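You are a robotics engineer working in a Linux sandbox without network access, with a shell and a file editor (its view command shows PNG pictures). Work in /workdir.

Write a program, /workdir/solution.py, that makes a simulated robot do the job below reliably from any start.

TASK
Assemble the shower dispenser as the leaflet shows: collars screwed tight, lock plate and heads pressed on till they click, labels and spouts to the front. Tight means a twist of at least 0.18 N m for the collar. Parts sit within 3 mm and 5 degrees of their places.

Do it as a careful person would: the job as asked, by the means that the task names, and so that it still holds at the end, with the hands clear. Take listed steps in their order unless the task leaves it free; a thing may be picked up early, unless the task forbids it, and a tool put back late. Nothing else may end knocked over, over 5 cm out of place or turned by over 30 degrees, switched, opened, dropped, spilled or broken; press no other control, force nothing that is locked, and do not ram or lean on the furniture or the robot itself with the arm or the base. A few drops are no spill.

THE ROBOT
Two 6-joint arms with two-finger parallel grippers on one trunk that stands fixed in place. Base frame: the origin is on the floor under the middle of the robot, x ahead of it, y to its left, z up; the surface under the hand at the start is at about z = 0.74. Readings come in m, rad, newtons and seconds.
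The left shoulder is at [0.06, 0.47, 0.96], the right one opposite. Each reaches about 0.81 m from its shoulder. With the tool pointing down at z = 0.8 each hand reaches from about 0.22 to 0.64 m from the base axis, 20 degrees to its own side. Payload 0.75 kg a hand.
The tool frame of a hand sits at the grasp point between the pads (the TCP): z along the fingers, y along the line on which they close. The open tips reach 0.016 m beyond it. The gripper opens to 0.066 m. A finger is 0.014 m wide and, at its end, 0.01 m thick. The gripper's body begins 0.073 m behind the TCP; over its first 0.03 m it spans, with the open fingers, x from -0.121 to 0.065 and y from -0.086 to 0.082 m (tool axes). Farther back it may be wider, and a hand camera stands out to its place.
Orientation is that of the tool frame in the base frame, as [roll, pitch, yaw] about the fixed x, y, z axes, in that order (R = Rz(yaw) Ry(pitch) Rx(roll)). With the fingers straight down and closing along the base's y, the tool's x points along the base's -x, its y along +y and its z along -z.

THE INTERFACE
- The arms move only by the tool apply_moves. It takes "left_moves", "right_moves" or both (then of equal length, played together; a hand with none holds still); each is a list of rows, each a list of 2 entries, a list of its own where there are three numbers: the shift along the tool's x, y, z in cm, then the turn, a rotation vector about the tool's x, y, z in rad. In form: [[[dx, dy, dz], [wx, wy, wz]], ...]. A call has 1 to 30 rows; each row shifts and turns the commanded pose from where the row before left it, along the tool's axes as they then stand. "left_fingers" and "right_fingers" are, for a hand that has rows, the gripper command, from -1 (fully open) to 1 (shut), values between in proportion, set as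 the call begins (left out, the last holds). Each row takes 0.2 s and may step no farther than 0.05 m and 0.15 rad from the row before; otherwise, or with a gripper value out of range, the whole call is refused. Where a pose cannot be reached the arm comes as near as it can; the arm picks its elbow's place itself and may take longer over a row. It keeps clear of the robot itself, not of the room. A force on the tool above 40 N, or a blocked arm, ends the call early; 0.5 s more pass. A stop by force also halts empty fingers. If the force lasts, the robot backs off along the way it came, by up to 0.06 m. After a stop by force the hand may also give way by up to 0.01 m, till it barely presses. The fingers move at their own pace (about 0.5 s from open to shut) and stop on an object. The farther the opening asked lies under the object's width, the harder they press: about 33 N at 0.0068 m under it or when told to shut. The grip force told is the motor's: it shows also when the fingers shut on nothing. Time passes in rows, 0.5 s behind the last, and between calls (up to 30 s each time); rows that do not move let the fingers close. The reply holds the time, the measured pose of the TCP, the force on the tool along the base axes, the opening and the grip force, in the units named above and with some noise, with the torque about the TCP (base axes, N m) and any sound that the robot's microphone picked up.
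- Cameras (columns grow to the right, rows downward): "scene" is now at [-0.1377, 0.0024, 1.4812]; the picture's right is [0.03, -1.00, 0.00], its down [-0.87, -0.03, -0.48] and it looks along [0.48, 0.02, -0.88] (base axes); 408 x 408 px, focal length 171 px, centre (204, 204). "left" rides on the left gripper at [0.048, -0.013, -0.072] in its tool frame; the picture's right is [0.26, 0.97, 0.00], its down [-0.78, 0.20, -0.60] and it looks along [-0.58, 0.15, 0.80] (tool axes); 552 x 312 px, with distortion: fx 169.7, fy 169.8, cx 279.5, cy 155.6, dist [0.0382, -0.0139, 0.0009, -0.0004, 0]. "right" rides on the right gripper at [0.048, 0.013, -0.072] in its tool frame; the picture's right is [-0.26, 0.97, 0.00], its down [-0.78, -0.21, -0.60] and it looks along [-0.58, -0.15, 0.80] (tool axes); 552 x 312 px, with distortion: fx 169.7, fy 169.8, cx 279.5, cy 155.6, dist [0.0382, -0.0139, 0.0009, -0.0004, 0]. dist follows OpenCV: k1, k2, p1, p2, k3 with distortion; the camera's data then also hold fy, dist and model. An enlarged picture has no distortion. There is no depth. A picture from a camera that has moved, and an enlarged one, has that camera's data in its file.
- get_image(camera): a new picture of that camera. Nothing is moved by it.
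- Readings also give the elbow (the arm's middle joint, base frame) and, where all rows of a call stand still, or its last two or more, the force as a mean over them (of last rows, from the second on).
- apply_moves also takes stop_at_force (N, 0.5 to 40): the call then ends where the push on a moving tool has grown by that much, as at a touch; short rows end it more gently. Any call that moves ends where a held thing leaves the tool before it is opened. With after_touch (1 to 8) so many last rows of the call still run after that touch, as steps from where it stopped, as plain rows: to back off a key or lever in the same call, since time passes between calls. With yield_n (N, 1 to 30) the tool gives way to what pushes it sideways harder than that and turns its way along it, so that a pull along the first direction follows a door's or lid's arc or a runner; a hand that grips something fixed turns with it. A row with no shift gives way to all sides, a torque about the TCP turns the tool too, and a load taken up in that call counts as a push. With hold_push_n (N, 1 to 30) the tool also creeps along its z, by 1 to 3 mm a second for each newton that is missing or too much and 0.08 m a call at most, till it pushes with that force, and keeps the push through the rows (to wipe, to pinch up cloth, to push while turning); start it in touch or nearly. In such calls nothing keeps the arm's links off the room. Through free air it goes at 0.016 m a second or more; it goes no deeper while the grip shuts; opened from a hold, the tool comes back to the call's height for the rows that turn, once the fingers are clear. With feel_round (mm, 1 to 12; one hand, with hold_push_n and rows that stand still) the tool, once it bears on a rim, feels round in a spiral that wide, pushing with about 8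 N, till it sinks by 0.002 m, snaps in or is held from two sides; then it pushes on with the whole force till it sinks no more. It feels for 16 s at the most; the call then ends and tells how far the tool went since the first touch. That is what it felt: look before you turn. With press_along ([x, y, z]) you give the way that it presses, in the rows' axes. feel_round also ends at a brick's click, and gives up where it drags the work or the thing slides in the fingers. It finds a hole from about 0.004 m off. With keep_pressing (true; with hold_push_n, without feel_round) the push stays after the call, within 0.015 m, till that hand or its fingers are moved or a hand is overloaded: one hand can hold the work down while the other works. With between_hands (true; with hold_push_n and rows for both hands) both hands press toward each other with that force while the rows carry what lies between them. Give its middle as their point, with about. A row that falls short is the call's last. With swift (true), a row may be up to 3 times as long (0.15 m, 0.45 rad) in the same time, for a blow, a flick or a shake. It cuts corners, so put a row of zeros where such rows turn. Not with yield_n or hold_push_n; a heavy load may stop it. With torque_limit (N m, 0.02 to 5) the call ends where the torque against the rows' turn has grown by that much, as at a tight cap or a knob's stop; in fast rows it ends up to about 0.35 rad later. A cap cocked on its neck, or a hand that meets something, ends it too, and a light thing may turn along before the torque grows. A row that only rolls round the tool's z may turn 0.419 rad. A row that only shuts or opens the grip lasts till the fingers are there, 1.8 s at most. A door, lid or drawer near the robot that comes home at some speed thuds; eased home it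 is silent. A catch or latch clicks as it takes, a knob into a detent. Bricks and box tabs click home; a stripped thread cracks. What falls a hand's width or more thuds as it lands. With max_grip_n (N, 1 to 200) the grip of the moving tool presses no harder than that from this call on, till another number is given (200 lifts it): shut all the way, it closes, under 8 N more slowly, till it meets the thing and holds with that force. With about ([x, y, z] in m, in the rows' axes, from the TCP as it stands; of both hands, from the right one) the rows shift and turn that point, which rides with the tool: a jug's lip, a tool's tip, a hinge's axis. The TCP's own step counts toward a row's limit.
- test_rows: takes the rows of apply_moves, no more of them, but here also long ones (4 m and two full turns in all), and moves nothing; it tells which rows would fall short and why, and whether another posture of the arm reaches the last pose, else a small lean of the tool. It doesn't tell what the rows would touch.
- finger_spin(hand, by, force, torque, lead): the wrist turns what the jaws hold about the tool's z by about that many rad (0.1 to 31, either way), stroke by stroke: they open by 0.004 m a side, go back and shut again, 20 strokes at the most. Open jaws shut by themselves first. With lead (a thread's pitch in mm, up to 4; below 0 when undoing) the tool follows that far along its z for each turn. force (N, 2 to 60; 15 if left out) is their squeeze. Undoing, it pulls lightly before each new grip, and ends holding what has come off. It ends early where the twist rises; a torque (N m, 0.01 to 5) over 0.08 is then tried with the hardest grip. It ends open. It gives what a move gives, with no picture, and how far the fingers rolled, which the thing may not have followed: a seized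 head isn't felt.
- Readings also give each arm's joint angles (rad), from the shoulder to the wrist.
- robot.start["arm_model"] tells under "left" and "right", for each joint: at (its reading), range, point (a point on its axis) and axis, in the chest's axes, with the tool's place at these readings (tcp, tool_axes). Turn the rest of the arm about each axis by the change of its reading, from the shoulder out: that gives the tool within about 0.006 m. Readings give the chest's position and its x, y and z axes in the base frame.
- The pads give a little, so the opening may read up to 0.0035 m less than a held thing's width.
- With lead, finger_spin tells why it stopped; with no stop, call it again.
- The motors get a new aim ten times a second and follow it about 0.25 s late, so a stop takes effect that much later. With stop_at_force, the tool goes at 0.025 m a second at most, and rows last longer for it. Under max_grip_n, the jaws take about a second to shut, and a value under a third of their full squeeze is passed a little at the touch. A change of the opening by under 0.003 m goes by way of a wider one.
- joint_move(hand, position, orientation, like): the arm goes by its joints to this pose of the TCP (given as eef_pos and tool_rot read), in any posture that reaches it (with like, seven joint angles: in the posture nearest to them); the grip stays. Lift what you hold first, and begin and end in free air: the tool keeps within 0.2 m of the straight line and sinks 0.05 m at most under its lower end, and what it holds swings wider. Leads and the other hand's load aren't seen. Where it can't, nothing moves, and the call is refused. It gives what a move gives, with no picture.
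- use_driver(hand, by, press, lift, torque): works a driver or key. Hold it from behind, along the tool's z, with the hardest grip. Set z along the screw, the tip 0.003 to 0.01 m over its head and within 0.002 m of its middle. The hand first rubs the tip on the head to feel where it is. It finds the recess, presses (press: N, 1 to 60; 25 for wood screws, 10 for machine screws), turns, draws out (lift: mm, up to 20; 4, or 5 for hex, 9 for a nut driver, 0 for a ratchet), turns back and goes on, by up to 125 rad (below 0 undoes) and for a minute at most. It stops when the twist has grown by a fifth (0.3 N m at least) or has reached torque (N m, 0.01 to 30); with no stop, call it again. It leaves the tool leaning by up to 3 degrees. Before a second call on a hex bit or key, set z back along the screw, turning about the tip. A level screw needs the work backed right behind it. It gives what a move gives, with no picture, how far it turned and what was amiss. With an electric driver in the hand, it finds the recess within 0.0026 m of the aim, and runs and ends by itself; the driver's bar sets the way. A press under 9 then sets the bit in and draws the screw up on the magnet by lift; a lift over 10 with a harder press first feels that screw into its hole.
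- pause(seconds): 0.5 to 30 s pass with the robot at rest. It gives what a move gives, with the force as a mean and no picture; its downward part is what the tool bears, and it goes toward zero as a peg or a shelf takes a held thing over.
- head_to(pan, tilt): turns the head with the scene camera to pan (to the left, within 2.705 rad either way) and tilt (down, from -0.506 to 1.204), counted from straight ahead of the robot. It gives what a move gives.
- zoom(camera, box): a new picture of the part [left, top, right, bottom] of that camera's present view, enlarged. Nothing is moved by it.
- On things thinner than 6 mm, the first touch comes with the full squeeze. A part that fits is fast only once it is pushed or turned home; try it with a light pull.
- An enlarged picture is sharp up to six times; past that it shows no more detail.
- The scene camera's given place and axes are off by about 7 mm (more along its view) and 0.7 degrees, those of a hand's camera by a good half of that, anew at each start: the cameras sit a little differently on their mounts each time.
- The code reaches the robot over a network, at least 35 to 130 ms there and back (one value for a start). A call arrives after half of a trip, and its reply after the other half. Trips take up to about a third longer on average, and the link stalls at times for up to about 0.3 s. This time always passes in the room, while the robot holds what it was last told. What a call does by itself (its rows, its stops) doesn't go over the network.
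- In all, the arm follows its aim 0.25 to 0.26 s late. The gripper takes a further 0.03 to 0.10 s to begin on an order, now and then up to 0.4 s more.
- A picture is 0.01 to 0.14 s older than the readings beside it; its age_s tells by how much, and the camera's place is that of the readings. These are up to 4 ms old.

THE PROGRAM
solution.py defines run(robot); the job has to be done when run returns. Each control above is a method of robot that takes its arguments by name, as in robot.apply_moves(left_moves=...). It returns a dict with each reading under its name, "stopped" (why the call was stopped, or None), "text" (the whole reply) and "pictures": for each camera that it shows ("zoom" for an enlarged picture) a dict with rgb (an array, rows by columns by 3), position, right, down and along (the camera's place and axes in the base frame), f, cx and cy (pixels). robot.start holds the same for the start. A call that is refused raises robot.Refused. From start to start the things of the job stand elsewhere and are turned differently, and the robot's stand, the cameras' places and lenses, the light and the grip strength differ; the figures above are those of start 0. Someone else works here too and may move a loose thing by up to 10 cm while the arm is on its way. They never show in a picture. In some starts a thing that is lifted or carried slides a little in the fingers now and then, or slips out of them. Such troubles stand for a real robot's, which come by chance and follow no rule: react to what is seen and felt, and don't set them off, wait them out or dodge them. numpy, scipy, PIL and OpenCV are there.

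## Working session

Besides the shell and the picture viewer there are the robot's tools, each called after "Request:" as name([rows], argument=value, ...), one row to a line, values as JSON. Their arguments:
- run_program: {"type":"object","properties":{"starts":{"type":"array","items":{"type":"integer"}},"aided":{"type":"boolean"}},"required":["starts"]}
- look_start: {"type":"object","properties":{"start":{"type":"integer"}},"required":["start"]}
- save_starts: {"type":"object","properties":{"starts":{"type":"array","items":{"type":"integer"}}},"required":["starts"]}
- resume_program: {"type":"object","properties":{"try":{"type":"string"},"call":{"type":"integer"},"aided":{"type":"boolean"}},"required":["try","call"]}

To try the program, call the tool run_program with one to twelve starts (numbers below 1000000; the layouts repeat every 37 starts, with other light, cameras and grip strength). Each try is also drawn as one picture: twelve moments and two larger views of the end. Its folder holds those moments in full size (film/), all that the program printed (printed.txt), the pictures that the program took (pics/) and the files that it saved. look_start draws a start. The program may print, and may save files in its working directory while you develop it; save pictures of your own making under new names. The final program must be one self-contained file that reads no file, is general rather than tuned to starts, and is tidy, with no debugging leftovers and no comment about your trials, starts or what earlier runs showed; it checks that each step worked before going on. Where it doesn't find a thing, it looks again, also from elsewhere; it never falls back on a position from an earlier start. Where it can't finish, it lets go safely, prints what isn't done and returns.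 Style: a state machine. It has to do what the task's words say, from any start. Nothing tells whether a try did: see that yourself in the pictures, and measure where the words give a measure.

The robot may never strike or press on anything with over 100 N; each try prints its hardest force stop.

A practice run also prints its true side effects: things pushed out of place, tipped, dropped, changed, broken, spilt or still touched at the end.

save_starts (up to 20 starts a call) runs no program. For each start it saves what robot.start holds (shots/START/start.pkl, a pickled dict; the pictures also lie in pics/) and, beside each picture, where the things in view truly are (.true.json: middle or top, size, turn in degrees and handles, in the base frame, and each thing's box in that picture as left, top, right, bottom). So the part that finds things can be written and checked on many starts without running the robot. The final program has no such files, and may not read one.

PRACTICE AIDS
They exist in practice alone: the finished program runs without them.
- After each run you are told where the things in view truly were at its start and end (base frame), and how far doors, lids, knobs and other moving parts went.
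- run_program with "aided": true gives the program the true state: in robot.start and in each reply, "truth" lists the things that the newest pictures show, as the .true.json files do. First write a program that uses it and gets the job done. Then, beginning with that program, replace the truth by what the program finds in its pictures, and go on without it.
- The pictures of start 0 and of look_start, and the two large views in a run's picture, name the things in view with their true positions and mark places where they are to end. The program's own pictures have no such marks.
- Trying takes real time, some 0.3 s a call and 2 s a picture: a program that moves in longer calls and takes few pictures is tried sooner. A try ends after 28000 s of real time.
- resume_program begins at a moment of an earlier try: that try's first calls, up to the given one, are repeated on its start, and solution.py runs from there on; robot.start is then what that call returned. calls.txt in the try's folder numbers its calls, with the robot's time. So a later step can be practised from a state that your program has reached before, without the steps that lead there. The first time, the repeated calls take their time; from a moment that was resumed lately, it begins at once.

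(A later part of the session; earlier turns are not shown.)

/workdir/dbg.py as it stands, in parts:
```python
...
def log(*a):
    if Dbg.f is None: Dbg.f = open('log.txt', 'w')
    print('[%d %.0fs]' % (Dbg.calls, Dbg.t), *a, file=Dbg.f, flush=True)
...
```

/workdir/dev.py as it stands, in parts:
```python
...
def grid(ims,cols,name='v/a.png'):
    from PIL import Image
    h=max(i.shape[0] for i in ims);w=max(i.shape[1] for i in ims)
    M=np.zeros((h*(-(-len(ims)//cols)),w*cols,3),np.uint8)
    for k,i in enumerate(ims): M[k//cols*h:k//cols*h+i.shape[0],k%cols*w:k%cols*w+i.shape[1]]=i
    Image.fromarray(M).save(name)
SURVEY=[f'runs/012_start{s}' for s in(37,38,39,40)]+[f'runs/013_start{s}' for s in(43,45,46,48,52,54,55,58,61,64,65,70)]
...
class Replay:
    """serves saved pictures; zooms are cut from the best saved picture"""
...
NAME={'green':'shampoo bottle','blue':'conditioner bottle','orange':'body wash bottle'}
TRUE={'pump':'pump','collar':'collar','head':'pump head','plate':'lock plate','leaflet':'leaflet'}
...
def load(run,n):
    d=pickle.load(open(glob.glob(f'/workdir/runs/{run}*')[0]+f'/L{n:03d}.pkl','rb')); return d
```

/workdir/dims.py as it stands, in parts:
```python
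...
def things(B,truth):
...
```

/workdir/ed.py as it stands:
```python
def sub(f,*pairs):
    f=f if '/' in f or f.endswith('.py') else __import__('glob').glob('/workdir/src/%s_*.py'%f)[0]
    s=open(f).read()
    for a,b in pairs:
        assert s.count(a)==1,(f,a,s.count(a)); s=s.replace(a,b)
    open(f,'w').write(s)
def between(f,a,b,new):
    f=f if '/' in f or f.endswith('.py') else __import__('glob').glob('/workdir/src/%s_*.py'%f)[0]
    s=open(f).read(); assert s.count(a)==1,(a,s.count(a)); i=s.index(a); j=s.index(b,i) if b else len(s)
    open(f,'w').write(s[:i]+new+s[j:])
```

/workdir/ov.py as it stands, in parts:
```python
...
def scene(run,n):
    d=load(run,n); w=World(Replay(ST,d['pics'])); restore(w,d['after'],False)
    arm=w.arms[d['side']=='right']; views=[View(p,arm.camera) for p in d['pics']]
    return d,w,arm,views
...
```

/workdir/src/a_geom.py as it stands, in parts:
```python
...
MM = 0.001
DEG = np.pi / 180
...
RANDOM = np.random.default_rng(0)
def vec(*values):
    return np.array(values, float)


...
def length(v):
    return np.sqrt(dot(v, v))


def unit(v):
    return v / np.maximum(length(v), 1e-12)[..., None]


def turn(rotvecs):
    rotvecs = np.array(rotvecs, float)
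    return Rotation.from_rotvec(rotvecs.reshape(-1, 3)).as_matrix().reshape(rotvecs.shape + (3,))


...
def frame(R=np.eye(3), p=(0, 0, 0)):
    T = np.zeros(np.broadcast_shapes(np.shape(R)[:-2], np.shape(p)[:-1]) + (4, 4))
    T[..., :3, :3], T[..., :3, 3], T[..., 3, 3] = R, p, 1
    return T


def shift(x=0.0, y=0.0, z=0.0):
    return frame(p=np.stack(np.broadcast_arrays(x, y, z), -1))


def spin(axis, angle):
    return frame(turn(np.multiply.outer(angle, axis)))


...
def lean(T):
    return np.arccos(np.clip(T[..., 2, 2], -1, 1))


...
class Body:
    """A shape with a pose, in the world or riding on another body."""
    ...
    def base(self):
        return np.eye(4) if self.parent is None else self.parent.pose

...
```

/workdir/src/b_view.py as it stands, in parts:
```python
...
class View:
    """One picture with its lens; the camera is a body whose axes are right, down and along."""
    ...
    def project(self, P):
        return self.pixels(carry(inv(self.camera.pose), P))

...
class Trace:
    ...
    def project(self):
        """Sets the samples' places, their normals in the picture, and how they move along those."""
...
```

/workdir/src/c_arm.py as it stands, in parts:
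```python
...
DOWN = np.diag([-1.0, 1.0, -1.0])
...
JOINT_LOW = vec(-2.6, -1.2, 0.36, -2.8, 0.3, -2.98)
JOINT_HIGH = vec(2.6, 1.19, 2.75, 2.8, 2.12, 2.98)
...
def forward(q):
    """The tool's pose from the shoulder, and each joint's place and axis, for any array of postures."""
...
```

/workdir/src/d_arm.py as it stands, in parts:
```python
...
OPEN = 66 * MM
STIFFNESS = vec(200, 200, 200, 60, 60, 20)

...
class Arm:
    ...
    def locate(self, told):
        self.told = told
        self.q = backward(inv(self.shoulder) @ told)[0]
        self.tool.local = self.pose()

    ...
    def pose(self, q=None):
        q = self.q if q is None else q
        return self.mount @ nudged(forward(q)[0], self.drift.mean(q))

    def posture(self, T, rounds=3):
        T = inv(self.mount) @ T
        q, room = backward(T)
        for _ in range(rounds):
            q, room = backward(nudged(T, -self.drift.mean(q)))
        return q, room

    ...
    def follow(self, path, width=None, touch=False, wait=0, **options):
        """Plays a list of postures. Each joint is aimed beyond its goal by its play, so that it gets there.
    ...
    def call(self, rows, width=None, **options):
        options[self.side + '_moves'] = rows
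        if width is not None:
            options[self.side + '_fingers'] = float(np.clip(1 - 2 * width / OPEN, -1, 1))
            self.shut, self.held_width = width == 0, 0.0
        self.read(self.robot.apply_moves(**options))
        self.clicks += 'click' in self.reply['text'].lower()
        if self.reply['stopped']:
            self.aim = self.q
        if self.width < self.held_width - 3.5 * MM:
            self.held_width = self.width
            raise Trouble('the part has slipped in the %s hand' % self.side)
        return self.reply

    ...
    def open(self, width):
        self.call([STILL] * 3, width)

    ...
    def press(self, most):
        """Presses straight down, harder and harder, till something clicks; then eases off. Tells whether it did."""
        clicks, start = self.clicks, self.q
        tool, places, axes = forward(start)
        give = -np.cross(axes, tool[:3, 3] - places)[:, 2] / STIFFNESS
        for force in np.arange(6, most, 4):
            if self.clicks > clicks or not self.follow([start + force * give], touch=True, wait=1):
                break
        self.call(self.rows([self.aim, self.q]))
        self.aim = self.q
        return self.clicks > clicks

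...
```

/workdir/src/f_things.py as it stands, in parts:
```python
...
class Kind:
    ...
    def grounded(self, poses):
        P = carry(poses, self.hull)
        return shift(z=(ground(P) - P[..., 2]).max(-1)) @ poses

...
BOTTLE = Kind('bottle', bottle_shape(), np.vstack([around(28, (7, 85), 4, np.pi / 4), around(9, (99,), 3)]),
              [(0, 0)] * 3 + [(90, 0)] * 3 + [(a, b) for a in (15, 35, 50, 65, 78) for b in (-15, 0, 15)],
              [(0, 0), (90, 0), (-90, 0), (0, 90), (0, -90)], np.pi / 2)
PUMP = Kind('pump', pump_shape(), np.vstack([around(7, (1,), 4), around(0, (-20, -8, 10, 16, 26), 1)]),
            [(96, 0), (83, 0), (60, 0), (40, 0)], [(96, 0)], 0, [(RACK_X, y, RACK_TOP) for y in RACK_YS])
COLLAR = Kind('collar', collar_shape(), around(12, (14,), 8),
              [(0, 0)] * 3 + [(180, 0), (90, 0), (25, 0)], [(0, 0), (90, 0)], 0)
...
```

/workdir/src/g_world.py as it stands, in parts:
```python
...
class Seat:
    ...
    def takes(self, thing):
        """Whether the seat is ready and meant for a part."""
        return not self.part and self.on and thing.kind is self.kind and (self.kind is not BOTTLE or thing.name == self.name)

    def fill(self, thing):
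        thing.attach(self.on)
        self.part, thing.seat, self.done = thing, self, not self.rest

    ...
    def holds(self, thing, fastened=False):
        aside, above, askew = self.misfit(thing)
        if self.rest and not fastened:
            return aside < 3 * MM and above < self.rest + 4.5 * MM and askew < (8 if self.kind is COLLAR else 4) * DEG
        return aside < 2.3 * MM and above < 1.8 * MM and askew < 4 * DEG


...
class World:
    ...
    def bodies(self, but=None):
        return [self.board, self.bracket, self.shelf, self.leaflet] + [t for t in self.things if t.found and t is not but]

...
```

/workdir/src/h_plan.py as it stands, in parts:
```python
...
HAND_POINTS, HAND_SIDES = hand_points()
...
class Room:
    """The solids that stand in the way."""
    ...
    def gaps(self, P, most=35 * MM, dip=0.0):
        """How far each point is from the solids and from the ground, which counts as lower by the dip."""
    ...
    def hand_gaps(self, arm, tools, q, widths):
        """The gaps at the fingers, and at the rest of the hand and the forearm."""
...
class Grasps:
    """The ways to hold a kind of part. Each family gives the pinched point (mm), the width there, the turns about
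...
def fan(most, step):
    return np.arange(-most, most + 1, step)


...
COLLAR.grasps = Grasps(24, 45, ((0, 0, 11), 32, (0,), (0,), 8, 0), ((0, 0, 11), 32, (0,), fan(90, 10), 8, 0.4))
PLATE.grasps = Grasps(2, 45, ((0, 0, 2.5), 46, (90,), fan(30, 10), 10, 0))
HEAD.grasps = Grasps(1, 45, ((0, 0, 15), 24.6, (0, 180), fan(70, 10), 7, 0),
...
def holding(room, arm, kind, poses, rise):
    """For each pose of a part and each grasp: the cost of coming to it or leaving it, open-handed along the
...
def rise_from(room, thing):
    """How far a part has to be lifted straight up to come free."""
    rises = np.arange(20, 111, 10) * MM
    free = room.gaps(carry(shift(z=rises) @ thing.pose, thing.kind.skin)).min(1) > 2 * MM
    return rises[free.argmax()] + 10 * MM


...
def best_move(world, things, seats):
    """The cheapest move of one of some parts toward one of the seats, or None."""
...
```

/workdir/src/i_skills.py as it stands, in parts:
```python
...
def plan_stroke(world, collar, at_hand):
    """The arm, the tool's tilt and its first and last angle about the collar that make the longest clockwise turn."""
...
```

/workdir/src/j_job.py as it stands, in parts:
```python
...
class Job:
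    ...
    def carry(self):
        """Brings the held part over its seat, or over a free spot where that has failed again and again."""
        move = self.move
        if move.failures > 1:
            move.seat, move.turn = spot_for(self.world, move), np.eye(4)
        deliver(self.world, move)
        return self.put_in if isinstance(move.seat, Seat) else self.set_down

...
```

```bash
cd /workdir; cat > /tmp/e1.py <<'E'
from ed import *
sub('d', ("vec(200, 200, 200, 60, 60, 20)", "vec(260, 260, 260, 60, 80, 20)"),
("self.clicks += 'click' in self.reply['text'].lower()", "heard = self.reply['text'].partition('heard:')[2].partition('\\n')[0]\n        self.clicks += 'snap' in heard or 'click' in heard"),
('''            if self.clicks > clicks or not self.follow([start + force * give], touch=True, wait=1):
                break
''', '''            if self.clicks > clicks or length(vec(*self.reply[self.side + '_ft_force'])) > 32:
                break
            if not self.follow([start + force * give], touch=True, wait=1):
                break
'''))
sub('h', ("PLATE.grasps = Grasps(2, 45, ((0, 0, 2.5), 46, (90,), fan(30, 10), 10, 0))",
"PLATE.grasps = Grasps(2, 45, *[((0, y, 2.5), 46, (90,), fan(60, 10), 10, abs(y) / 100) for y in (-94, -64, -32, 0, 32, 64, 94)])"))
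E
python /tmp/e1.py; cat > t13.py <<'E'
from dev import *
import json
WS=pickle.load(open('WS.pkl','rb')); ST=pickle.load(open('shots/1/start.pkl','rb'))
def world(n):
    w=World(Replay(ST,[])); tr=[]
    for f in glob.glob(f'shots/{n}/pics/*scene.true.json'): tr+=(lambda j: j if isinstance(j,list) else j['things'])(json.load(open(f)))
    ws=[r for r in WS if int(r[-2:])%37==n]
    if ws: tr=pickle.load(open(ws[0]+'/log.pkl','rb'))['truth']
    B=[vec(*t['centre'][:2],.75) for t in tr if 'bracket' in t['name']][0]
    w.shelf.local=base=shift(*-B); w.leaflet.local=shift(.42,0,-.01)
    for t in tr:
        if t['name']=='leaflet': w.leaflet.local=shift(*(t['centre']-B)[:2],-.01)@spin(Z,(t['yaw']+90)*DEG)
    for a in w.arms: a.mount=base@a.shoulder; a.locate(a.shoulder@forward(a.parking)[0])
    if ws:
        for t,(t.found,t.sure,t.local,t.credit,_) in zip(w.things,WS[ws[0]][0]):
            t.found=t.found and t.credit>.52 or t.kind is BOTTLE
        w.leaflet.local=WS[ws[0]][3]
    else:
        for k,t in enumerate(w.things):
            c=[x for x in tr if x['name']==(NAME[t.colour] if t.kind is BOTTLE else TRUE[t.kind.name])]
            if t.kind is PUMP: t.local=PUMP.homes[k-4]; t.found=t.sure=True
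            elif c:
                tr.remove(c[0]); x=c[0]; R=spin(Z,(x['yaw']+90)*DEG)
                if x['tilt']>30: print('  skip',t.name,x['tilt']); R=R@spin(X,90*DEG)
                t.local=frame(p=x['centre']-B)@R@shift(*-t.kind.middle); t.found=t.sure=True
                if x['tilt']>30: t.local=t.kind.grounded(t.local)
    for t in w.things: t.faces[0]=1; t.sure=True
    return w,B
if __name__=='__main__':
  for n in map(int,sys.argv[1:]):
    w,B=world(n); out=[]; t0=time.time()
    for step in w.steps:
        for i in range(8):
            parts=[t for t in w.things if t.found and not t.seat and any(s.takes(t) for s in step)]
            if not parts: break
            m=best_move(w,parts,step)
            if not m:
                out.append('NONE(%s %s)'%(parts[0].name,parts[0].centre*1e3)); t=parts[0]; s=[s for s in step if s.takes(t)][0]
            else: t,s=m.thing,m.seat; out.append('%s%s%.1f%s'%(t.name[:2],m.arm.side[0].upper(),m.cost,'' if isinstance(s,Seat) else '*'))
            t.local=s.pose
            if isinstance(s,Seat):
                s.fill(t)
                if t.kind is COLLAR:
                    try: a,tilt,f,l=plan_stroke(w,t,None); out.append('(%s %d %.1f)'%(a.side[0],tilt/DEG,f-l))
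                    except Trouble: out.append('(NOSTROKE)')
    print(n,B[:2],' '.join(out),'%.0fs'%(time.time()-t0),flush=True)
E
(python t13.py $(seq 0 2 36) > /tmp/a.txt 2>&1 &  python t13.py $(seq 1 2 35) > /tmp/b.txt 2>&1; wait); sleep 20; cat /tmp/a.txt /tmp/b.txt
```

```text
0 [ 0.29 -0.01] blL0.2 orL2.8 NONE(green bottle [265.91 188.34  35.37]) puL0.9 puL0.9 puL1.7 coR0.5 (r 0 5.6) coR0.5 (r 0 5.4) coR0.7 (l 0 5.4) plR0.6 heR0.0 heR0.3 heR1.1 26s
2 [0.34 0.09] blL0.0 grL0.0 NONE(orange bottle [283.9  200.45  15.12]) puL0.9 puL0.9 puL0.9 coR0.5 (l 0 5.6) coR0.8 (l 0 5.4) coR2.0 (l 0 5.4) plL1.0 heR0.2 heR1.2 heR5.2* heR3.0 30s
4 [0.29 0.09] grL0.2 orL0.7 blL1.2 puL0.8 puL0.8 puL0.8 coR0.2 (l 0 5.6) coR0.7 (l 0 5.6) coR1.5 (l 0 5.4) plL0.5 heR0.1 heR1.3 heR4.4* heR2.4 19s
6 [0.4  0.09] grL1.2 blR1.6 NONE(orange bottle [273.99 170.26  16.47]) puL0.8 puL0.8 puL1.3 coR0.7 (l 0 5.6) coR1.2 (l 0 5.4) coR2.2 (l 0 5.6) plL2.0 heR0.6 heR2.1 NONE(head [ 146.21 -334.65   22.34]) 32s
8 [0.4  0.09] orL0.3 grL1.2 NONE(blue bottle [277.97  22.21  20.78]) puL0.9 puL0.9 puL1.3 coR0.7 (l 0 5.6) coR1.2 (l 0 5.4) coR2.2 (l 0 5.6) plL2.1 heR0.8 heR2.2 NONE(head [ 155.15 -266.27   10.5 ]) 28s
10 [ 0.29 -0.01] grL0.1 blL0.5 orL0.8 puL0.8 puL0.8 puL1.7 coR0.5 (r 0 5.6) coR0.5 (r 0 5.4) coR0.7 (l 0 5.4) plR0.6 heR0.0 heR0.0 heR0.7 17s
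12 [0.34 0.09] orL0.0 grL0.1 blL0.2 puL0.8 puL0.8 puL0.8 coR0.5 (l 0 5.6) coR0.8 (l 0 5.4) coR1.9 (l 0 5.4) plL1.0 heR0.2 heR3.2* heR1.1 18s
14 [0.45 0.09] grL0.2 orL0.4 blL1.2 puL1.2 puL1.3 puL1.6 coR0.8 (l -6 2.9) coR1.7 (l 0 5.6) coR8.1* coR3.9 (l 0 5.6) NONE(plate [165. -30.  16.]) heR0.9 heR5.1* heR2.2 NONE(head [ 146. -215.   22.]) 43s
16 [0.34 0.04] grL0.0 orL0.4 blR0.5 puL0.8 puL0.8 puL1.2 coR0.1 (r 0 5.6) coR0.5 (l 0 5.6) coR1.0 (l 0 5.6) plL1.6 heR0.0 heR0.7 heR3.6* heR1.1 20s
18 [0.24 0.04] blL0.1 grL1.2 orL9.2* orL5.1 puL0.8 puL0.9 puL0.9 coR0.5 (r 0 5.6) coR0.6 (l 0 5.4) coR1.1 (l 0 5.6) plL0.5 heR0.0 heR0.3 heR0.6 37s
20 [0.4  0.09] grL0.1 blL0.2 orL0.3 puL0.8 puL0.8 puL1.2 coR0.7 (l 0 5.6) coR1.2 (l 0 5.4) coR2.4 (l 0 5.6) plL2.0 heR0.6 heR2.1 NONE(head [ 146. -335.   22.]) 14s
22 [0.4  0.14] grL0.0 blL0.0 orL0.1 puL0.8 puL0.8 puL0.8 coR1.0 (l 0 5.6) coR2.1 (l 0 5.6) coL2.9 (l 0 5.6) plL1.3 heR1.5 heR4.4* heL2.0 heR4.9* heL2.1 22s
24 [0.29 0.14] blL0.0 grL0.1 orL1.2 puL0.9 puL0.9 puL0.9 coR0.6 (l 0 5.4) coR1.2 (l 0 5.4) coL1.3 (l 0 5.4) plL0.2 heR0.8 heL3.1 14s
26 [ 0.4  -0.06] blL1.5 grL1.9 orL2.6 puL1.2 puL1.9 puL3.3 coR0.2 (r 0 5.6) coR0.3 (r 0 5.6) coR0.5 (l 0 5.4) plR1.5 heR0.0 heR0.1 heR0.4 17s
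28 [0.34 0.04] blL0.1 orL1.0 grL4.9* grL0.0 puL0.8 puL0.9 puL1.2 coR0.1 (r 0 5.6) coR0.5 (l 0 5.6) coR1.0 (l 0 5.6) plL1.6 heR0.0 heR0.4 heR4.0 28s
30 [ 0.4  -0.01] grL0.1 blL0.4 orL2.2 puL0.9 puL1.3 puL2.3 coR0.1 (r 0 5.6) coR0.5 (r 0 5.4) coR0.8 (l 0 5.6) plR2.0 heR0.0 heR0.1 heR0.9 13s
32 [0.4  0.04] grL0.0 blL0.1 orL0.6 puL0.8 puL0.9 puL1.7 coR0.1 (r 0 5.4) coR0.7 (l 0 5.6) coR1.4 (l 0 5.4) plR3.2 heR0.1 heR0.7 heR3.7* heR1.4 18s
34 [0.29 0.04] grL0.0 orL0.4 blL1.2 puL0.8 puL0.8 puL0.9 coR0.3 (r 0 5.6) coR0.5 (l 0 5.6) coR0.8 (l 0 5.6) plL1.0 heR0.0 heR0.1 heR1.8 10s
36 [0.34 0.04] grL0.1 blL0.3 orL0.4 puL0.8 puL0.8 puL1.2 coR0.1 (r 0 5.6) coR0.5 (l 0 5.6) coR1.0 (l 0 5.6) plL1.6 heR0.0 heR0.4 heR3.5* heR1.1 18s
1 [ 0.34 -0.06] grL0.1 blL1.4 orL3.3 puL0.9 puL1.8 puL2.6 coR0.5 (r 0 5.6) coR0.5 (r 0 5.6) coR0.5 (l 0 5.6) plR0.7 heR0.0 heR0.0 heR0.1 12s
3 [ 0.4  -0.06] blL2.0 orL4.4* orL2.4 NONE(green bottle [303.68 307.74  15.38]) puL1.3 puL2.0 puL3.3 coR0.1 (r 0 5.6) coR0.2 (r 0 5.6) coR0.6 (l 0 5.4) plR1.6 heR0.1 heR0.1 44s
5 [0.4  0.04] grL0.0 blL0.4 orL0.9 puL0.8 puL0.9 puL1.7 coR0.2 (r 0 5.4) coR0.7 (l 0 5.6) coR1.4 (l 0 5.4) plR3.2 heR0.1 heR0.7 heR3.7* heR1.4 18s
7 [ 0.4  -0.01] grL0.1 blL1.1 orL2.0 puL0.9 puL1.3 puL2.3 coR0.1 (r 0 5.6) coR0.5 (r 0 5.4) coR0.8 (l 0 5.6) plR2.0 heR0.0 heR0.5 heR3.2* heR0.8 17s
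9 [ 0.29 -0.06] grL0.0 blL1.3 orL1.9 puL0.8 puL1.2 puL2.4 coR0.5 (l 0 5.6) coR0.6 (r 0 5.4) coR0.7 (r 0 5.6) plR0.3 heR0.0 heR0.0 heR0.0 15s
11 [0.4  0.14] grL0.0 blL1.2 NONE(orange bottle [317.52 290.1   14.51]) puL0.9 puL0.9 puL0.9 coR1.0 (l 0 5.6) coR2.0 (l 0 5.6) coL2.8 (l 0 5.6) plL1.3 heR1.9 22s
13 [ 0.4  -0.06] blL1.3 grL1.3 orR2.0 puL1.2 puL1.9 puL3.3 coR0.1 (r 0 5.6) coR0.2 (r 0 5.6) coR0.5 (l 0 5.4) plR1.5 heR0.0 heR0.1 heR0.4 13s
15 [ 0.4  -0.01] grL0.1 blL0.4 orL1.9 puL0.9 puL1.3 puL2.3 coR0.1 (r 0 5.6) coR0.5 (r 0 5.4) coR0.8 (l 0 5.6) plR2.0 heR0.1 heR0.2 heR4.3* heR0.8 19s
17 [0.29 0.14] blL0.0 orL1.2 grL7.9* grL3.9* grL0.1 puL0.9 puL0.9 puL0.9 coR0.6 (l 0 5.4) coR1.2 (l 0 5.4) coL1.3 (l 0 5.4) plL0.2 heR0.7 heR3.4* heL1.3 48s
19 [ 0.4  -0.01] blR0.3 grL0.4 orL2.8 puL0.9 puL1.3 puL2.3 coR0.1 (r 0 5.6) coR0.5 (r 0 5.4) coR0.8 (l 0 5.6) plR2.0 heR0.0 heR0.1 heR0.9 15s
21 [ 0.4  -0.06] blL1.6 orL4.4* orL2.4 NONE(green bottle [275.82 166.42  29.47]) puL1.3 puL2.0 puL3.4 coR0.1 (r 0 5.6) coR0.2 (r 0 5.6) coR0.5 (l 0 5.4) plR1.6 heR0.0 heR0.1 heR0.4 48s
23 [ 0.29 -0.01] grL0.0 blL0.5 orL1.5 puL0.8 puL0.8 puL1.7 coR0.5 (r 0 5.6) coR0.5 (r 0 5.4) coR0.7 (l 0 5.4) plR0.6 heR0.0 heR0.0 heR0.7 13s
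25 [0.29 0.04] grL0.0 orL0.2 blL0.3 puL0.8 puL0.8 puL0.9 coR0.3 (r 0 5.6) coR0.5 (l 0 5.6) coR0.8 (l 0 5.6) plL1.0 heR0.0 heR0.4 heR1.5 15s
27 [0.34 0.04] grL0.0 blL0.2 orL0.6 puL0.9 puL0.9 puL1.2 coR0.1 (r 0 5.6) coR0.5 (l 0 5.6) coR1.0 (l 0 5.6) plL1.6 heR0.0 heR0.4 12s
  skip orange bottle 90
29 [ 0.34 -0.06] blR0.0 grL0.1 NONE(orange bottle [311.   251.    13.64]) puL0.9 puL1.7 puL2.5 coR0.4 (r 0 5.6) coR0.5 (r 0 5.6) coR0.6 (l 0 5.6) plR0.7 heR0.0 heR0.0 heR0.1 29s
31 [ 0.24 -0.01] blL0.0 grL0.4 orL1.1 puL0.8 puL0.8 puL1.2 coR0.7 (l 0 5.4) coR0.7 (l 0 5.6) coR1.0 (r 0 5.6) plR0.3 heR0.0 heR0.1 heR0.5 14s
33 [0.24 0.04] blL0.0 grL0.0 orL0.8 puL0.9 puL0.9 puL0.9 coR0.6 (l 0 5.4) coR0.9 (r 0 5.6) coR1.1 (l 0 5.6) plL0.5 heR0.0 heR0.0 heR3.3* heR0.7 20s
35 [ 0.29 -0.06] grR0.3 blL1.5 orL1.9 puL0.8 puL1.3 puL2.4 coR0.5 (l 0 5.6) coR0.6 (r 0 5.4) coR0.7 (r 0 5.6) plR0.3 heR0.0 heR0.0 heR0.0 17s
```

```bash
cd /workdir; cat > t14.py <<'E'
from t13 import *
def why(w,t,tools,widths,tag=''):
    room=Room(w.bodies(but=t))
    for arm in w.arms:
        q,play=arm.posture(tools,1); f,b=room.hand_gaps(arm,tools,q,widths); f=f.min(1)*1e3; b=b.min(1)*1e3
        ok=play>0.1; clear=(f>1.5)&(b>6)&(np.pi-lean(tools)<100*DEG)
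        k=np.argmax(np.where(clear,play,-9)); j=np.argmax(np.where(ok,np.minimum(f-1.5,b-6),-999))
        print('  ',tag,arm.side,'reach',ok.sum(),'clear',clear.sum(),'both',(ok&clear).sum(),'| best clear play %.2f'%play[k],q[k],'| best reach f %.0f b %.0f'%(f[j],b[j]) if ok.any() else '')
if __name__=='__main__':
  for n,k in ((0,0),(2,2),(3,0),(6,2),(8,1),(11,2),(21,0),(14,3)):
    w,B=world(n); t=w.things[k]
    for o in w.things[:3]:
        if o is not t: o.found=False
    if k==3:
        for o in w.things[4:7]: o.found=False
    print(n,t.name,'base',t.centre+B,'axis',t.pose[:3,2],'leaflet x %.0f'%(w.leaflet.local[0,3]*1e3-96))
    g=t.kind.grasps; why(w,t,(t.pose@g.twins[:,None]@g.poses).reshape(-1,4,4),np.tile(g.openings,len(g.twins)))
    print('   holding',[holding(Room(w.bodies(but=t)),a,t.kind,t.pose[None],rise_from(Room(w.bodies(but=t)),t))[0].min() for a in w.arms],rise_from(Room(w.bodies(but=t)),t))
E
python t14.py
```

```text
0 green bottle base [0.56 0.18 0.79] axis [0.99 0.12 0.12] leaflet x 326
    left reach 14 clear 9 both 0 | best clear play -0.16 [-0.61  1.34  0.2   0.3   1.7  -0.73] | best reach f 13 b 1
    right reach 0 clear 9 both 0 | best clear play -0.16 [0.87 1.35 0.2  0.13 1.31 0.71] 
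   holding [np.float64(1000.0), np.float64(1000.0)] 0.03
2 orange bottle base [0.63 0.29 0.77] axis [ 0.89 -0.46 -0.05] leaflet x 337
    left reach 2 clear 3 both 0 | best clear play -0.18 [-0.31  1.37  0.2   0.    1.63 -2.97] | best reach f 12 b 2
    right reach 0 clear 3 both 0 | best clear play -0.18 [ 0.9   1.37  0.2   0.05  1.59 -1.76] 
   holding [np.float64(1000.0), np.float64(1000.0)] 0.03
3 green bottle base [0.7  0.25 0.77] axis [0.88 0.48 0.02] leaflet x 290
    left reach 0 clear 25 both 0 | best clear play -0.17 [-0.35  1.36  0.2   0.01  1.57 -0.84] 
    right reach 0 clear 25 both 0 | best clear play -0.17 [ 0.85  1.36  0.2  -0.    1.56  0.35] 
   holding [np.float64(1000.0), np.float64(1000.0)] 0.03
6 orange bottle base [0.67 0.26 0.77] axis [-1.   -0.08 -0.05] leaflet x 325
    left reach 34 clear 0 both 0 | best clear play -0.74 [-0.34  1.93  0.2  -3.13  2.18 -2.71] | best reach f 20 b 3
    right reach 0 clear 0 both 0 | best clear play -0.58 [0.88 1.77 0.2  3.09 1.99 2.33] 
   holding [np.float64(1000.0), np.float64(1000.0)] 0.03
8 blue bottle base [0.67 0.11 0.77] axis [ 0.99 -0.01  0.15] leaflet x 326
    left reach 0 clear 10 both 0 | best clear play -0.17 [-0.53  1.36  0.2  -0.02  1.61  2.62] 
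    right reach 0 clear 10 both 0 | best clear play -0.17 [ 0.76  1.36  0.2   0.02  1.61 -2.37] 
   holding [np.float64(1000.0), np.float64(1000.0)] 0.03
11 orange bottle base [0.71 0.43 0.76] axis [ 0.96 -0.27 -0.01] leaflet x 334
    left reach 0 clear 16 both 0 | best clear play 0.09 [-0.04  1.1   0.76 -0.08  0.95  0.27] 
    right reach 0 clear 16 both 0 | best clear play -0.18 [0.95 1.37 0.2  0.01 1.57 1.22] 
   holding [np.float64(1000.0), np.float64(1000.0)] 0.03
21 green bottle base [0.67 0.11 0.78] axis [0.97 0.2  0.11] leaflet x 300
    left reach 0 clear 3 both 0 | best clear play -0.16 [-0.54  1.35  0.2   0.05  1.5  -0.74] 
    right reach 0 clear 3 both 0 | best clear play -0.16 [ 0.77  1.35  0.2  -0.09  1.52  0.57] 
   holding [np.float64(1000.0), np.float64(1000.0)] 0.03
14 plate base [0.61 0.06 0.77] axis [0. 0. 1.] leaflet x 324
    left reach 0 clear 78 both 0 | best clear play -0.13 [-0.42  1.32  0.42 -0.69  1.18  1.35] 
    right reach 0 clear 78 both 0 | best clear play -0.16 [ 0.67  1.35  0.2   0.    1.59 -0.9 ] 
   holding [np.float64(1000.0), np.float64(1000.0)] 0.03
```

```bash
cd /workdir; python - <<'E'
from dev import *
ST=pickle.load(open('shots/1/start.pkl','rb')); m=ST['arm_model']['left']
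for k,v in m.items(): print(k,np.array(v).round(3).tolist())
E
cat > t15.py <<'E'
from dev import *
ims=[]
for n in (0,2,3,6,8,11,21,29,17,18):
    import json
    ws=[r for r in SURVEY if int(r[-2:])%37==n]
    if not ws: continue
    d=pickle.load(open(ws[0]+'/log.pkl','rb')); WS=pickle.load(open('WS.pkl','rb'))[ws[0]]
    print(n,[(t['name'][:4],np.round((t['centre']-d['B'])*1e3).tolist(),t['yaw'],t['tilt']) for t in d['truth'] if 'bottle' in t['name'] and t['centre'][0]-d['B'][0]>.2])
    cam=Body(local=WS[2]); views=[View(l['pic'],cam) for l in d['log'][:8]]
    P=vec(.26,.2,.04); v=max(views,key=lambda v:v.f[0]*v.holds(v.project(P),70)); uv=v.project(P); k=v.f[0]/600
    im=cv2.getRectSubPix(v.rgb,(int(240*k),int(170*k)),tuple(uv)); ims.append(cv2.resize(im,(480,340),interpolation=cv2.INTER_CUBIC))
grid(ims,3)
E
python t15.py
```

```text
at [0.949, 0.495, 0.0, 0.94, 0.002, 1.725, 0.943]
range [[-3.054, 3.054], [-1.815, 1.222], [0.0, 0.0], [0.035, 3.107], [-3.054, 3.054], [-1.833, 2.199], [-3.054, 3.054]]
point [[0.06, 0.47, -0.048], [0.06, 0.47, 0.0], [0.06, 0.47, 0.0], [0.174, 0.312, 0.236], [0.289, 0.151, 0.263], [0.347, 0.07, 0.276], [0.346, 0.072, 0.172]]
axis [[0.0, 0.0, -1.0], [0.813, 0.583, 0.0], [0.0, 0.0, 0.0], [0.813, 0.583, 0.0], [-0.577, 0.805, -0.135], [0.813, 0.582, -0.002], [0.012, -0.014, 1.0]]
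0 [('sham', [291.0, 194.0, 15.0], -156.0, 90)]
2 [('body', [283.0, 202.0, 15.0], -60.0, 90)]
3 [('sham', [305.0, 307.0, 15.0], 119.0, 90)]
6 [('body', [273.0, 168.0, 27.0], -178.0, 75)]
8 [('cond', [276.0, 22.0, 22.0], 89.0, 82)]
11 [('body', [316.0, 290.0, 15.0], 164.0, 90)]
21 [('sham', [271.0, 167.0, 34.0], 104.0, 64)]
17 [('sham', [291.0, 258.0, 15.0], 3.0, 90)]
18 [('body', [303.0, 254.0, 15.0], -128.0, 90)]Traceback (most recent call last):
  File "<stdin>", line 3, in <module>
numpy._core._exceptions._UFuncOutputCastingError: Cannot cast ufunc 'multiply' output from dtype('float64') to dtype('bool') with casting rule 'same_kind'
```

View /workdir/v/a.png

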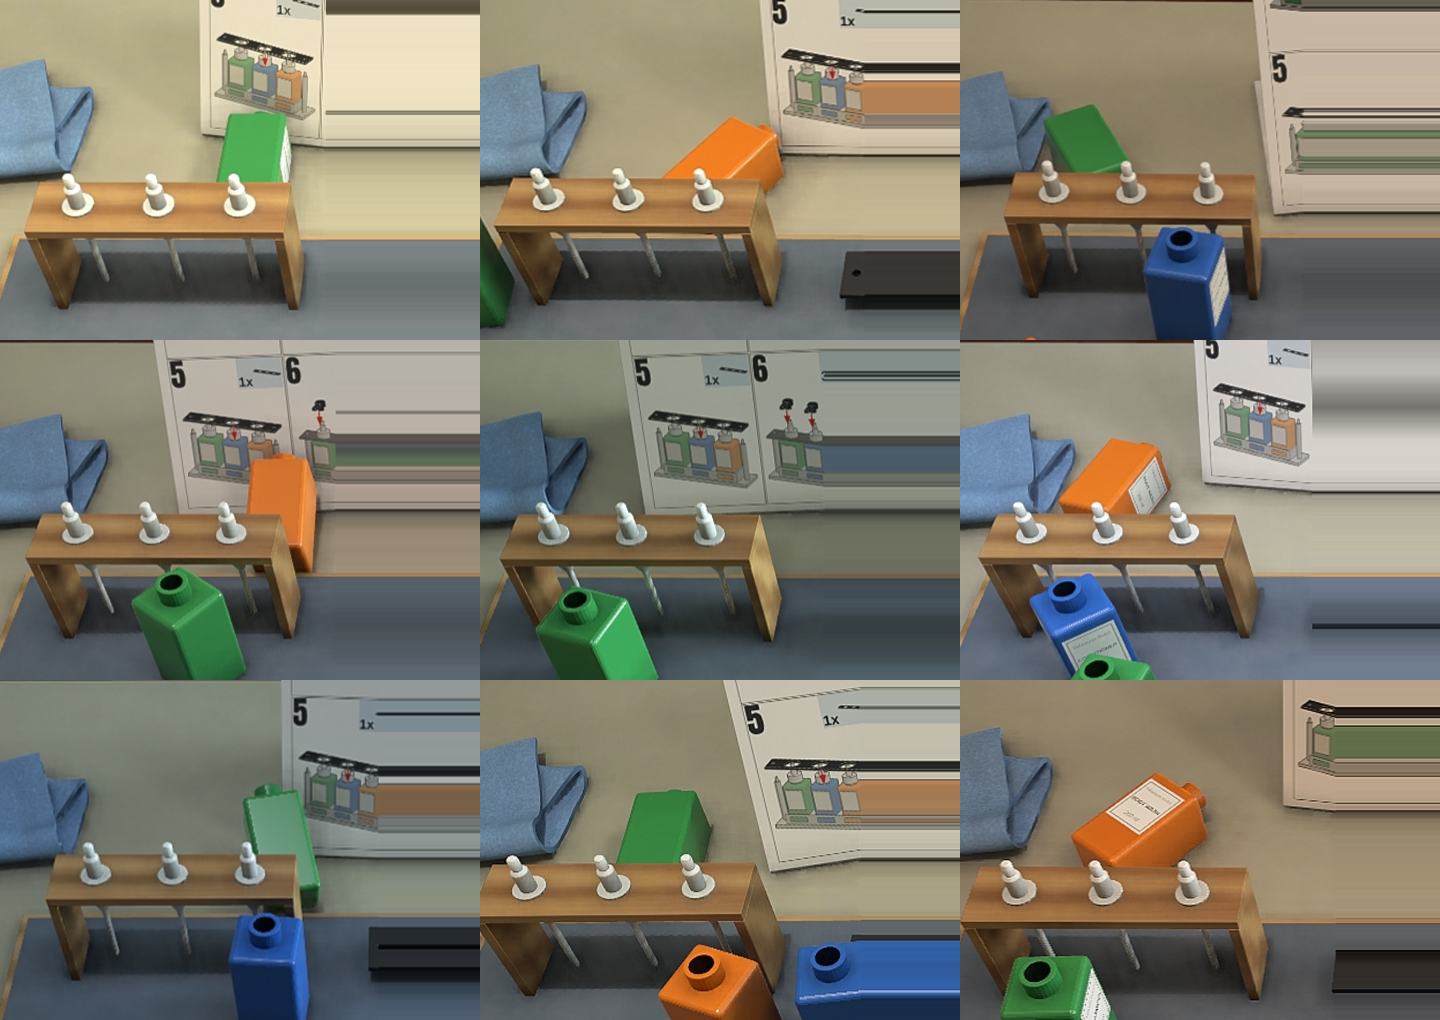

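```bash
cd /workdir; cat > t16.py <<'E'
from t13 import *
def evalg(w,t,arm,P):
    face,u,v,a,m1,m2=P.T
    G=spin(Z,face*np.pi/2)@shift(v*MM,0,u*MM)@frame(turn(np.c_[m1,0*m1,m2]*DEG))@frame(DOWN)@spin(Y,a*DEG)@shift(z=-8*MM)
    tools=t.pose@G; room=Room(w.bodies(but=t)); q,_=arm.posture(tools,1)
    play=np.minimum((q-JOINT_LOW),(JOINT_HIGH-q)*[1,3,1,1,1,1]).min(1)
    f,b=room.hand_gaps(arm,tools,q,np.full(len(P),OPEN)); own=Room([t]).gaps(carry(tools,HAND_POINTS[HAND_SIDES==0]),dip=1).min(1)
    return np.minimum(np.minimum(play*100,b.min(1)*1e3),np.minimum(f.min(1)*1e3+4,own*1e3)),q,b.min(1)*1e3,tools
for n,k in ((0,0),(2,2),(3,0),(6,2),(8,1),(11,2),(21,0),(29,2),(17,0),(18,2)):
    w,B=world(n); t=w.things[k]
    for o in w.things[:3]:
        if o is not t: o.found=False
    fix={0:((291,194,15),(.99,.12,0)),6:((273,168,27),(.965,.03,.26)),21:((271,167,34),(.88,.18,.44)),29:((311,251,15),(.9,.4,0))}
    if n in fix:
        c,z=fix[n]; z=unit(vec(*z)); y=unit(np.cross(z,Z)); t.local=frame(np.c_[np.cross(y,z),y,z],vec(*c)*MM)@shift(*-BOTTLE.middle)
    for o in w.things:o.sure=True
    for mis in (0,20):
        N=20000; lo=vec(0,10,-17,-180,-mis,-mis); hi=vec(4,82,17,180,mis,mis); P=RANDOM.uniform(lo,hi,(N,6)); P[:,0]//=1
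        for it in range(5):
            s,q,b,T=evalg(w,t,w.arms[0],P); o=np.argsort(-s)
            if it<4: P=np.clip(np.repeat(P[o[:60]],60,0)+RANDOM.normal(0,1,(3600,6))*[0,6,4,5,4,4]*.7**it,lo,hi)
        j=o[0]; print(n,'mis',mis,'score %.0f'%s[j],P[j].round(),'tool z',T[j,:3,2],'x',T[j,:3,0],'q',q[j][[1,2,4]],'b %.0f'%b[j])
E
python t16.py
```

```text
0 mis 0 score 28 [   2.   82.  -17. -109.    0.    0.] tool z [ 0.33  0.04 -0.94] x [-0.94 -0.11 -0.33] q [0.98 0.92 0.99] b 28
0 mis 20 score 31 [   2.   82.  -17. -108.    7.  -15.] tool z [ 0.32 -0.24 -0.92] x [-0.95 -0.08 -0.31] q [0.89 1.14 0.72] b 31
2 mis 0 score 20 [   0.   82.  -17. -111.    0.    0.] tool z [ 0.27 -0.14 -0.95] x [-0.84  0.44 -0.3 ] q [0.97 0.95 0.92] b 20
2 mis 20 score 28 [   0.   82.  -17. -113.    6.  -20.] tool z [ 0.13 -0.47 -0.87] x [-0.85  0.4  -0.34] q [1.06 0.83 1.09] b 28
3 mis 0 score 3 [  2.  37.  17. 125.   0.   0.] tool z [ 0.51  0.28 -0.81] x [0.71 0.39 0.59] q [1.18 0.62 1.06] b 3
3 mis 20 score 25 [   0.   82.  -16. -113.   20.  -20.] tool z [ 0.5  -0.23 -0.84] x [-0.86 -0.26 -0.44] q [1.11 0.75 0.71] b 25
6 mis 0 score 14 [  2.  82.  -8. -97.   0.   0.] tool z [ 0.38  0.01 -0.93] x [-0.92 -0.03 -0.38] q [1.14 0.58 1.06] b 14
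6 mis 20 score 18 [  2.  82. -15. -91.  -2. -16.] tool z [ 0.29 -0.27 -0.92] x [-0.96 -0.07 -0.28] q [1.12 0.6  1.07] b 18
8 mis 0 score 32 [  2.  25.  17. 121.   0.   0.] tool z [ 0.63 -0.01 -0.78] x [ 0.78 -0.01  0.63] q [1.08 0.83 0.75] b 32
8 mis 20 score 33 [  2.  26.  16. 120.  -0.  -1.] tool z [ 0.62 -0.03 -0.79] x [0.79 0.   0.62] q [1.08 0.84 0.73] b 33
11 mis 0 score 32 [   0.   67.  -17. -115.    0.    0.] tool z [ 0.4  -0.1  -0.91] x [-0.88  0.25 -0.41] q [1.08 0.75 0.9 ] b 32
11 mis 20 score 34 [   0.   63.  -17. -115.  -16.  -12.] tool z [ 0.38 -0.18 -0.91] x [-0.92 -0.09 -0.37] q [1.08 0.76 0.91] b 34
21 mis 0 score 1 [  0.  10.  17. 108.   0.   0.] tool z [ 0.68  0.14 -0.72] x [0.7  0.14 0.7 ] q [1.14 0.78 0.91] b 1
21 mis 20 score 5 [  0.  20.  -2. 101. -10.  -6.] tool z [ 0.6  -0.01 -0.8 ] x [0.8  0.01 0.6 ] q [1.14 0.75 0.79] b 5
  skip orange bottle 90
29 mis 0 score 8 [   2.   52.  -17. -123.    0.    0.] tool z [ 0.5   0.22 -0.84] x [-0.77 -0.34 -0.54] q [1.15 0.67 1.06] b 8
29 mis 20 score 32 [   2.   76.  -17. -110.   20.  -18.] tool z [ 0.41 -0.26 -0.87] x [-0.91 -0.17 -0.38] q [1.04 0.86 0.75] b 35
17 mis 0 score 24 [  0.  14. -17. -79.   0.   0.] tool z [-0.21 -0.03 -0.98] x [-0.98 -0.06  0.21] q [0.84 1.17 1.33] b 24
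17 mis 20 score 35 [   0.   80.  -17. -104.   20.  -15.] tool z [ 0.19 -0.32 -0.93] x [-0.94  0.2  -0.26] q [0.79 1.31 0.88] b 35
18 mis 0 score 35 [   0.   79.  -17. -100.    0.    0.] tool z [ 0.11 -0.1  -0.99] x [-0.79  0.59 -0.15] q [0.78 1.29 0.93] b 35
18 mis 20 score 35 [  0.  53. -15. -94. -16.  -3.] tool z [ 0.01 -0.07 -1.  ] x [-0.94  0.35 -0.03] q [0.77 1.31 1.03] b 35
```

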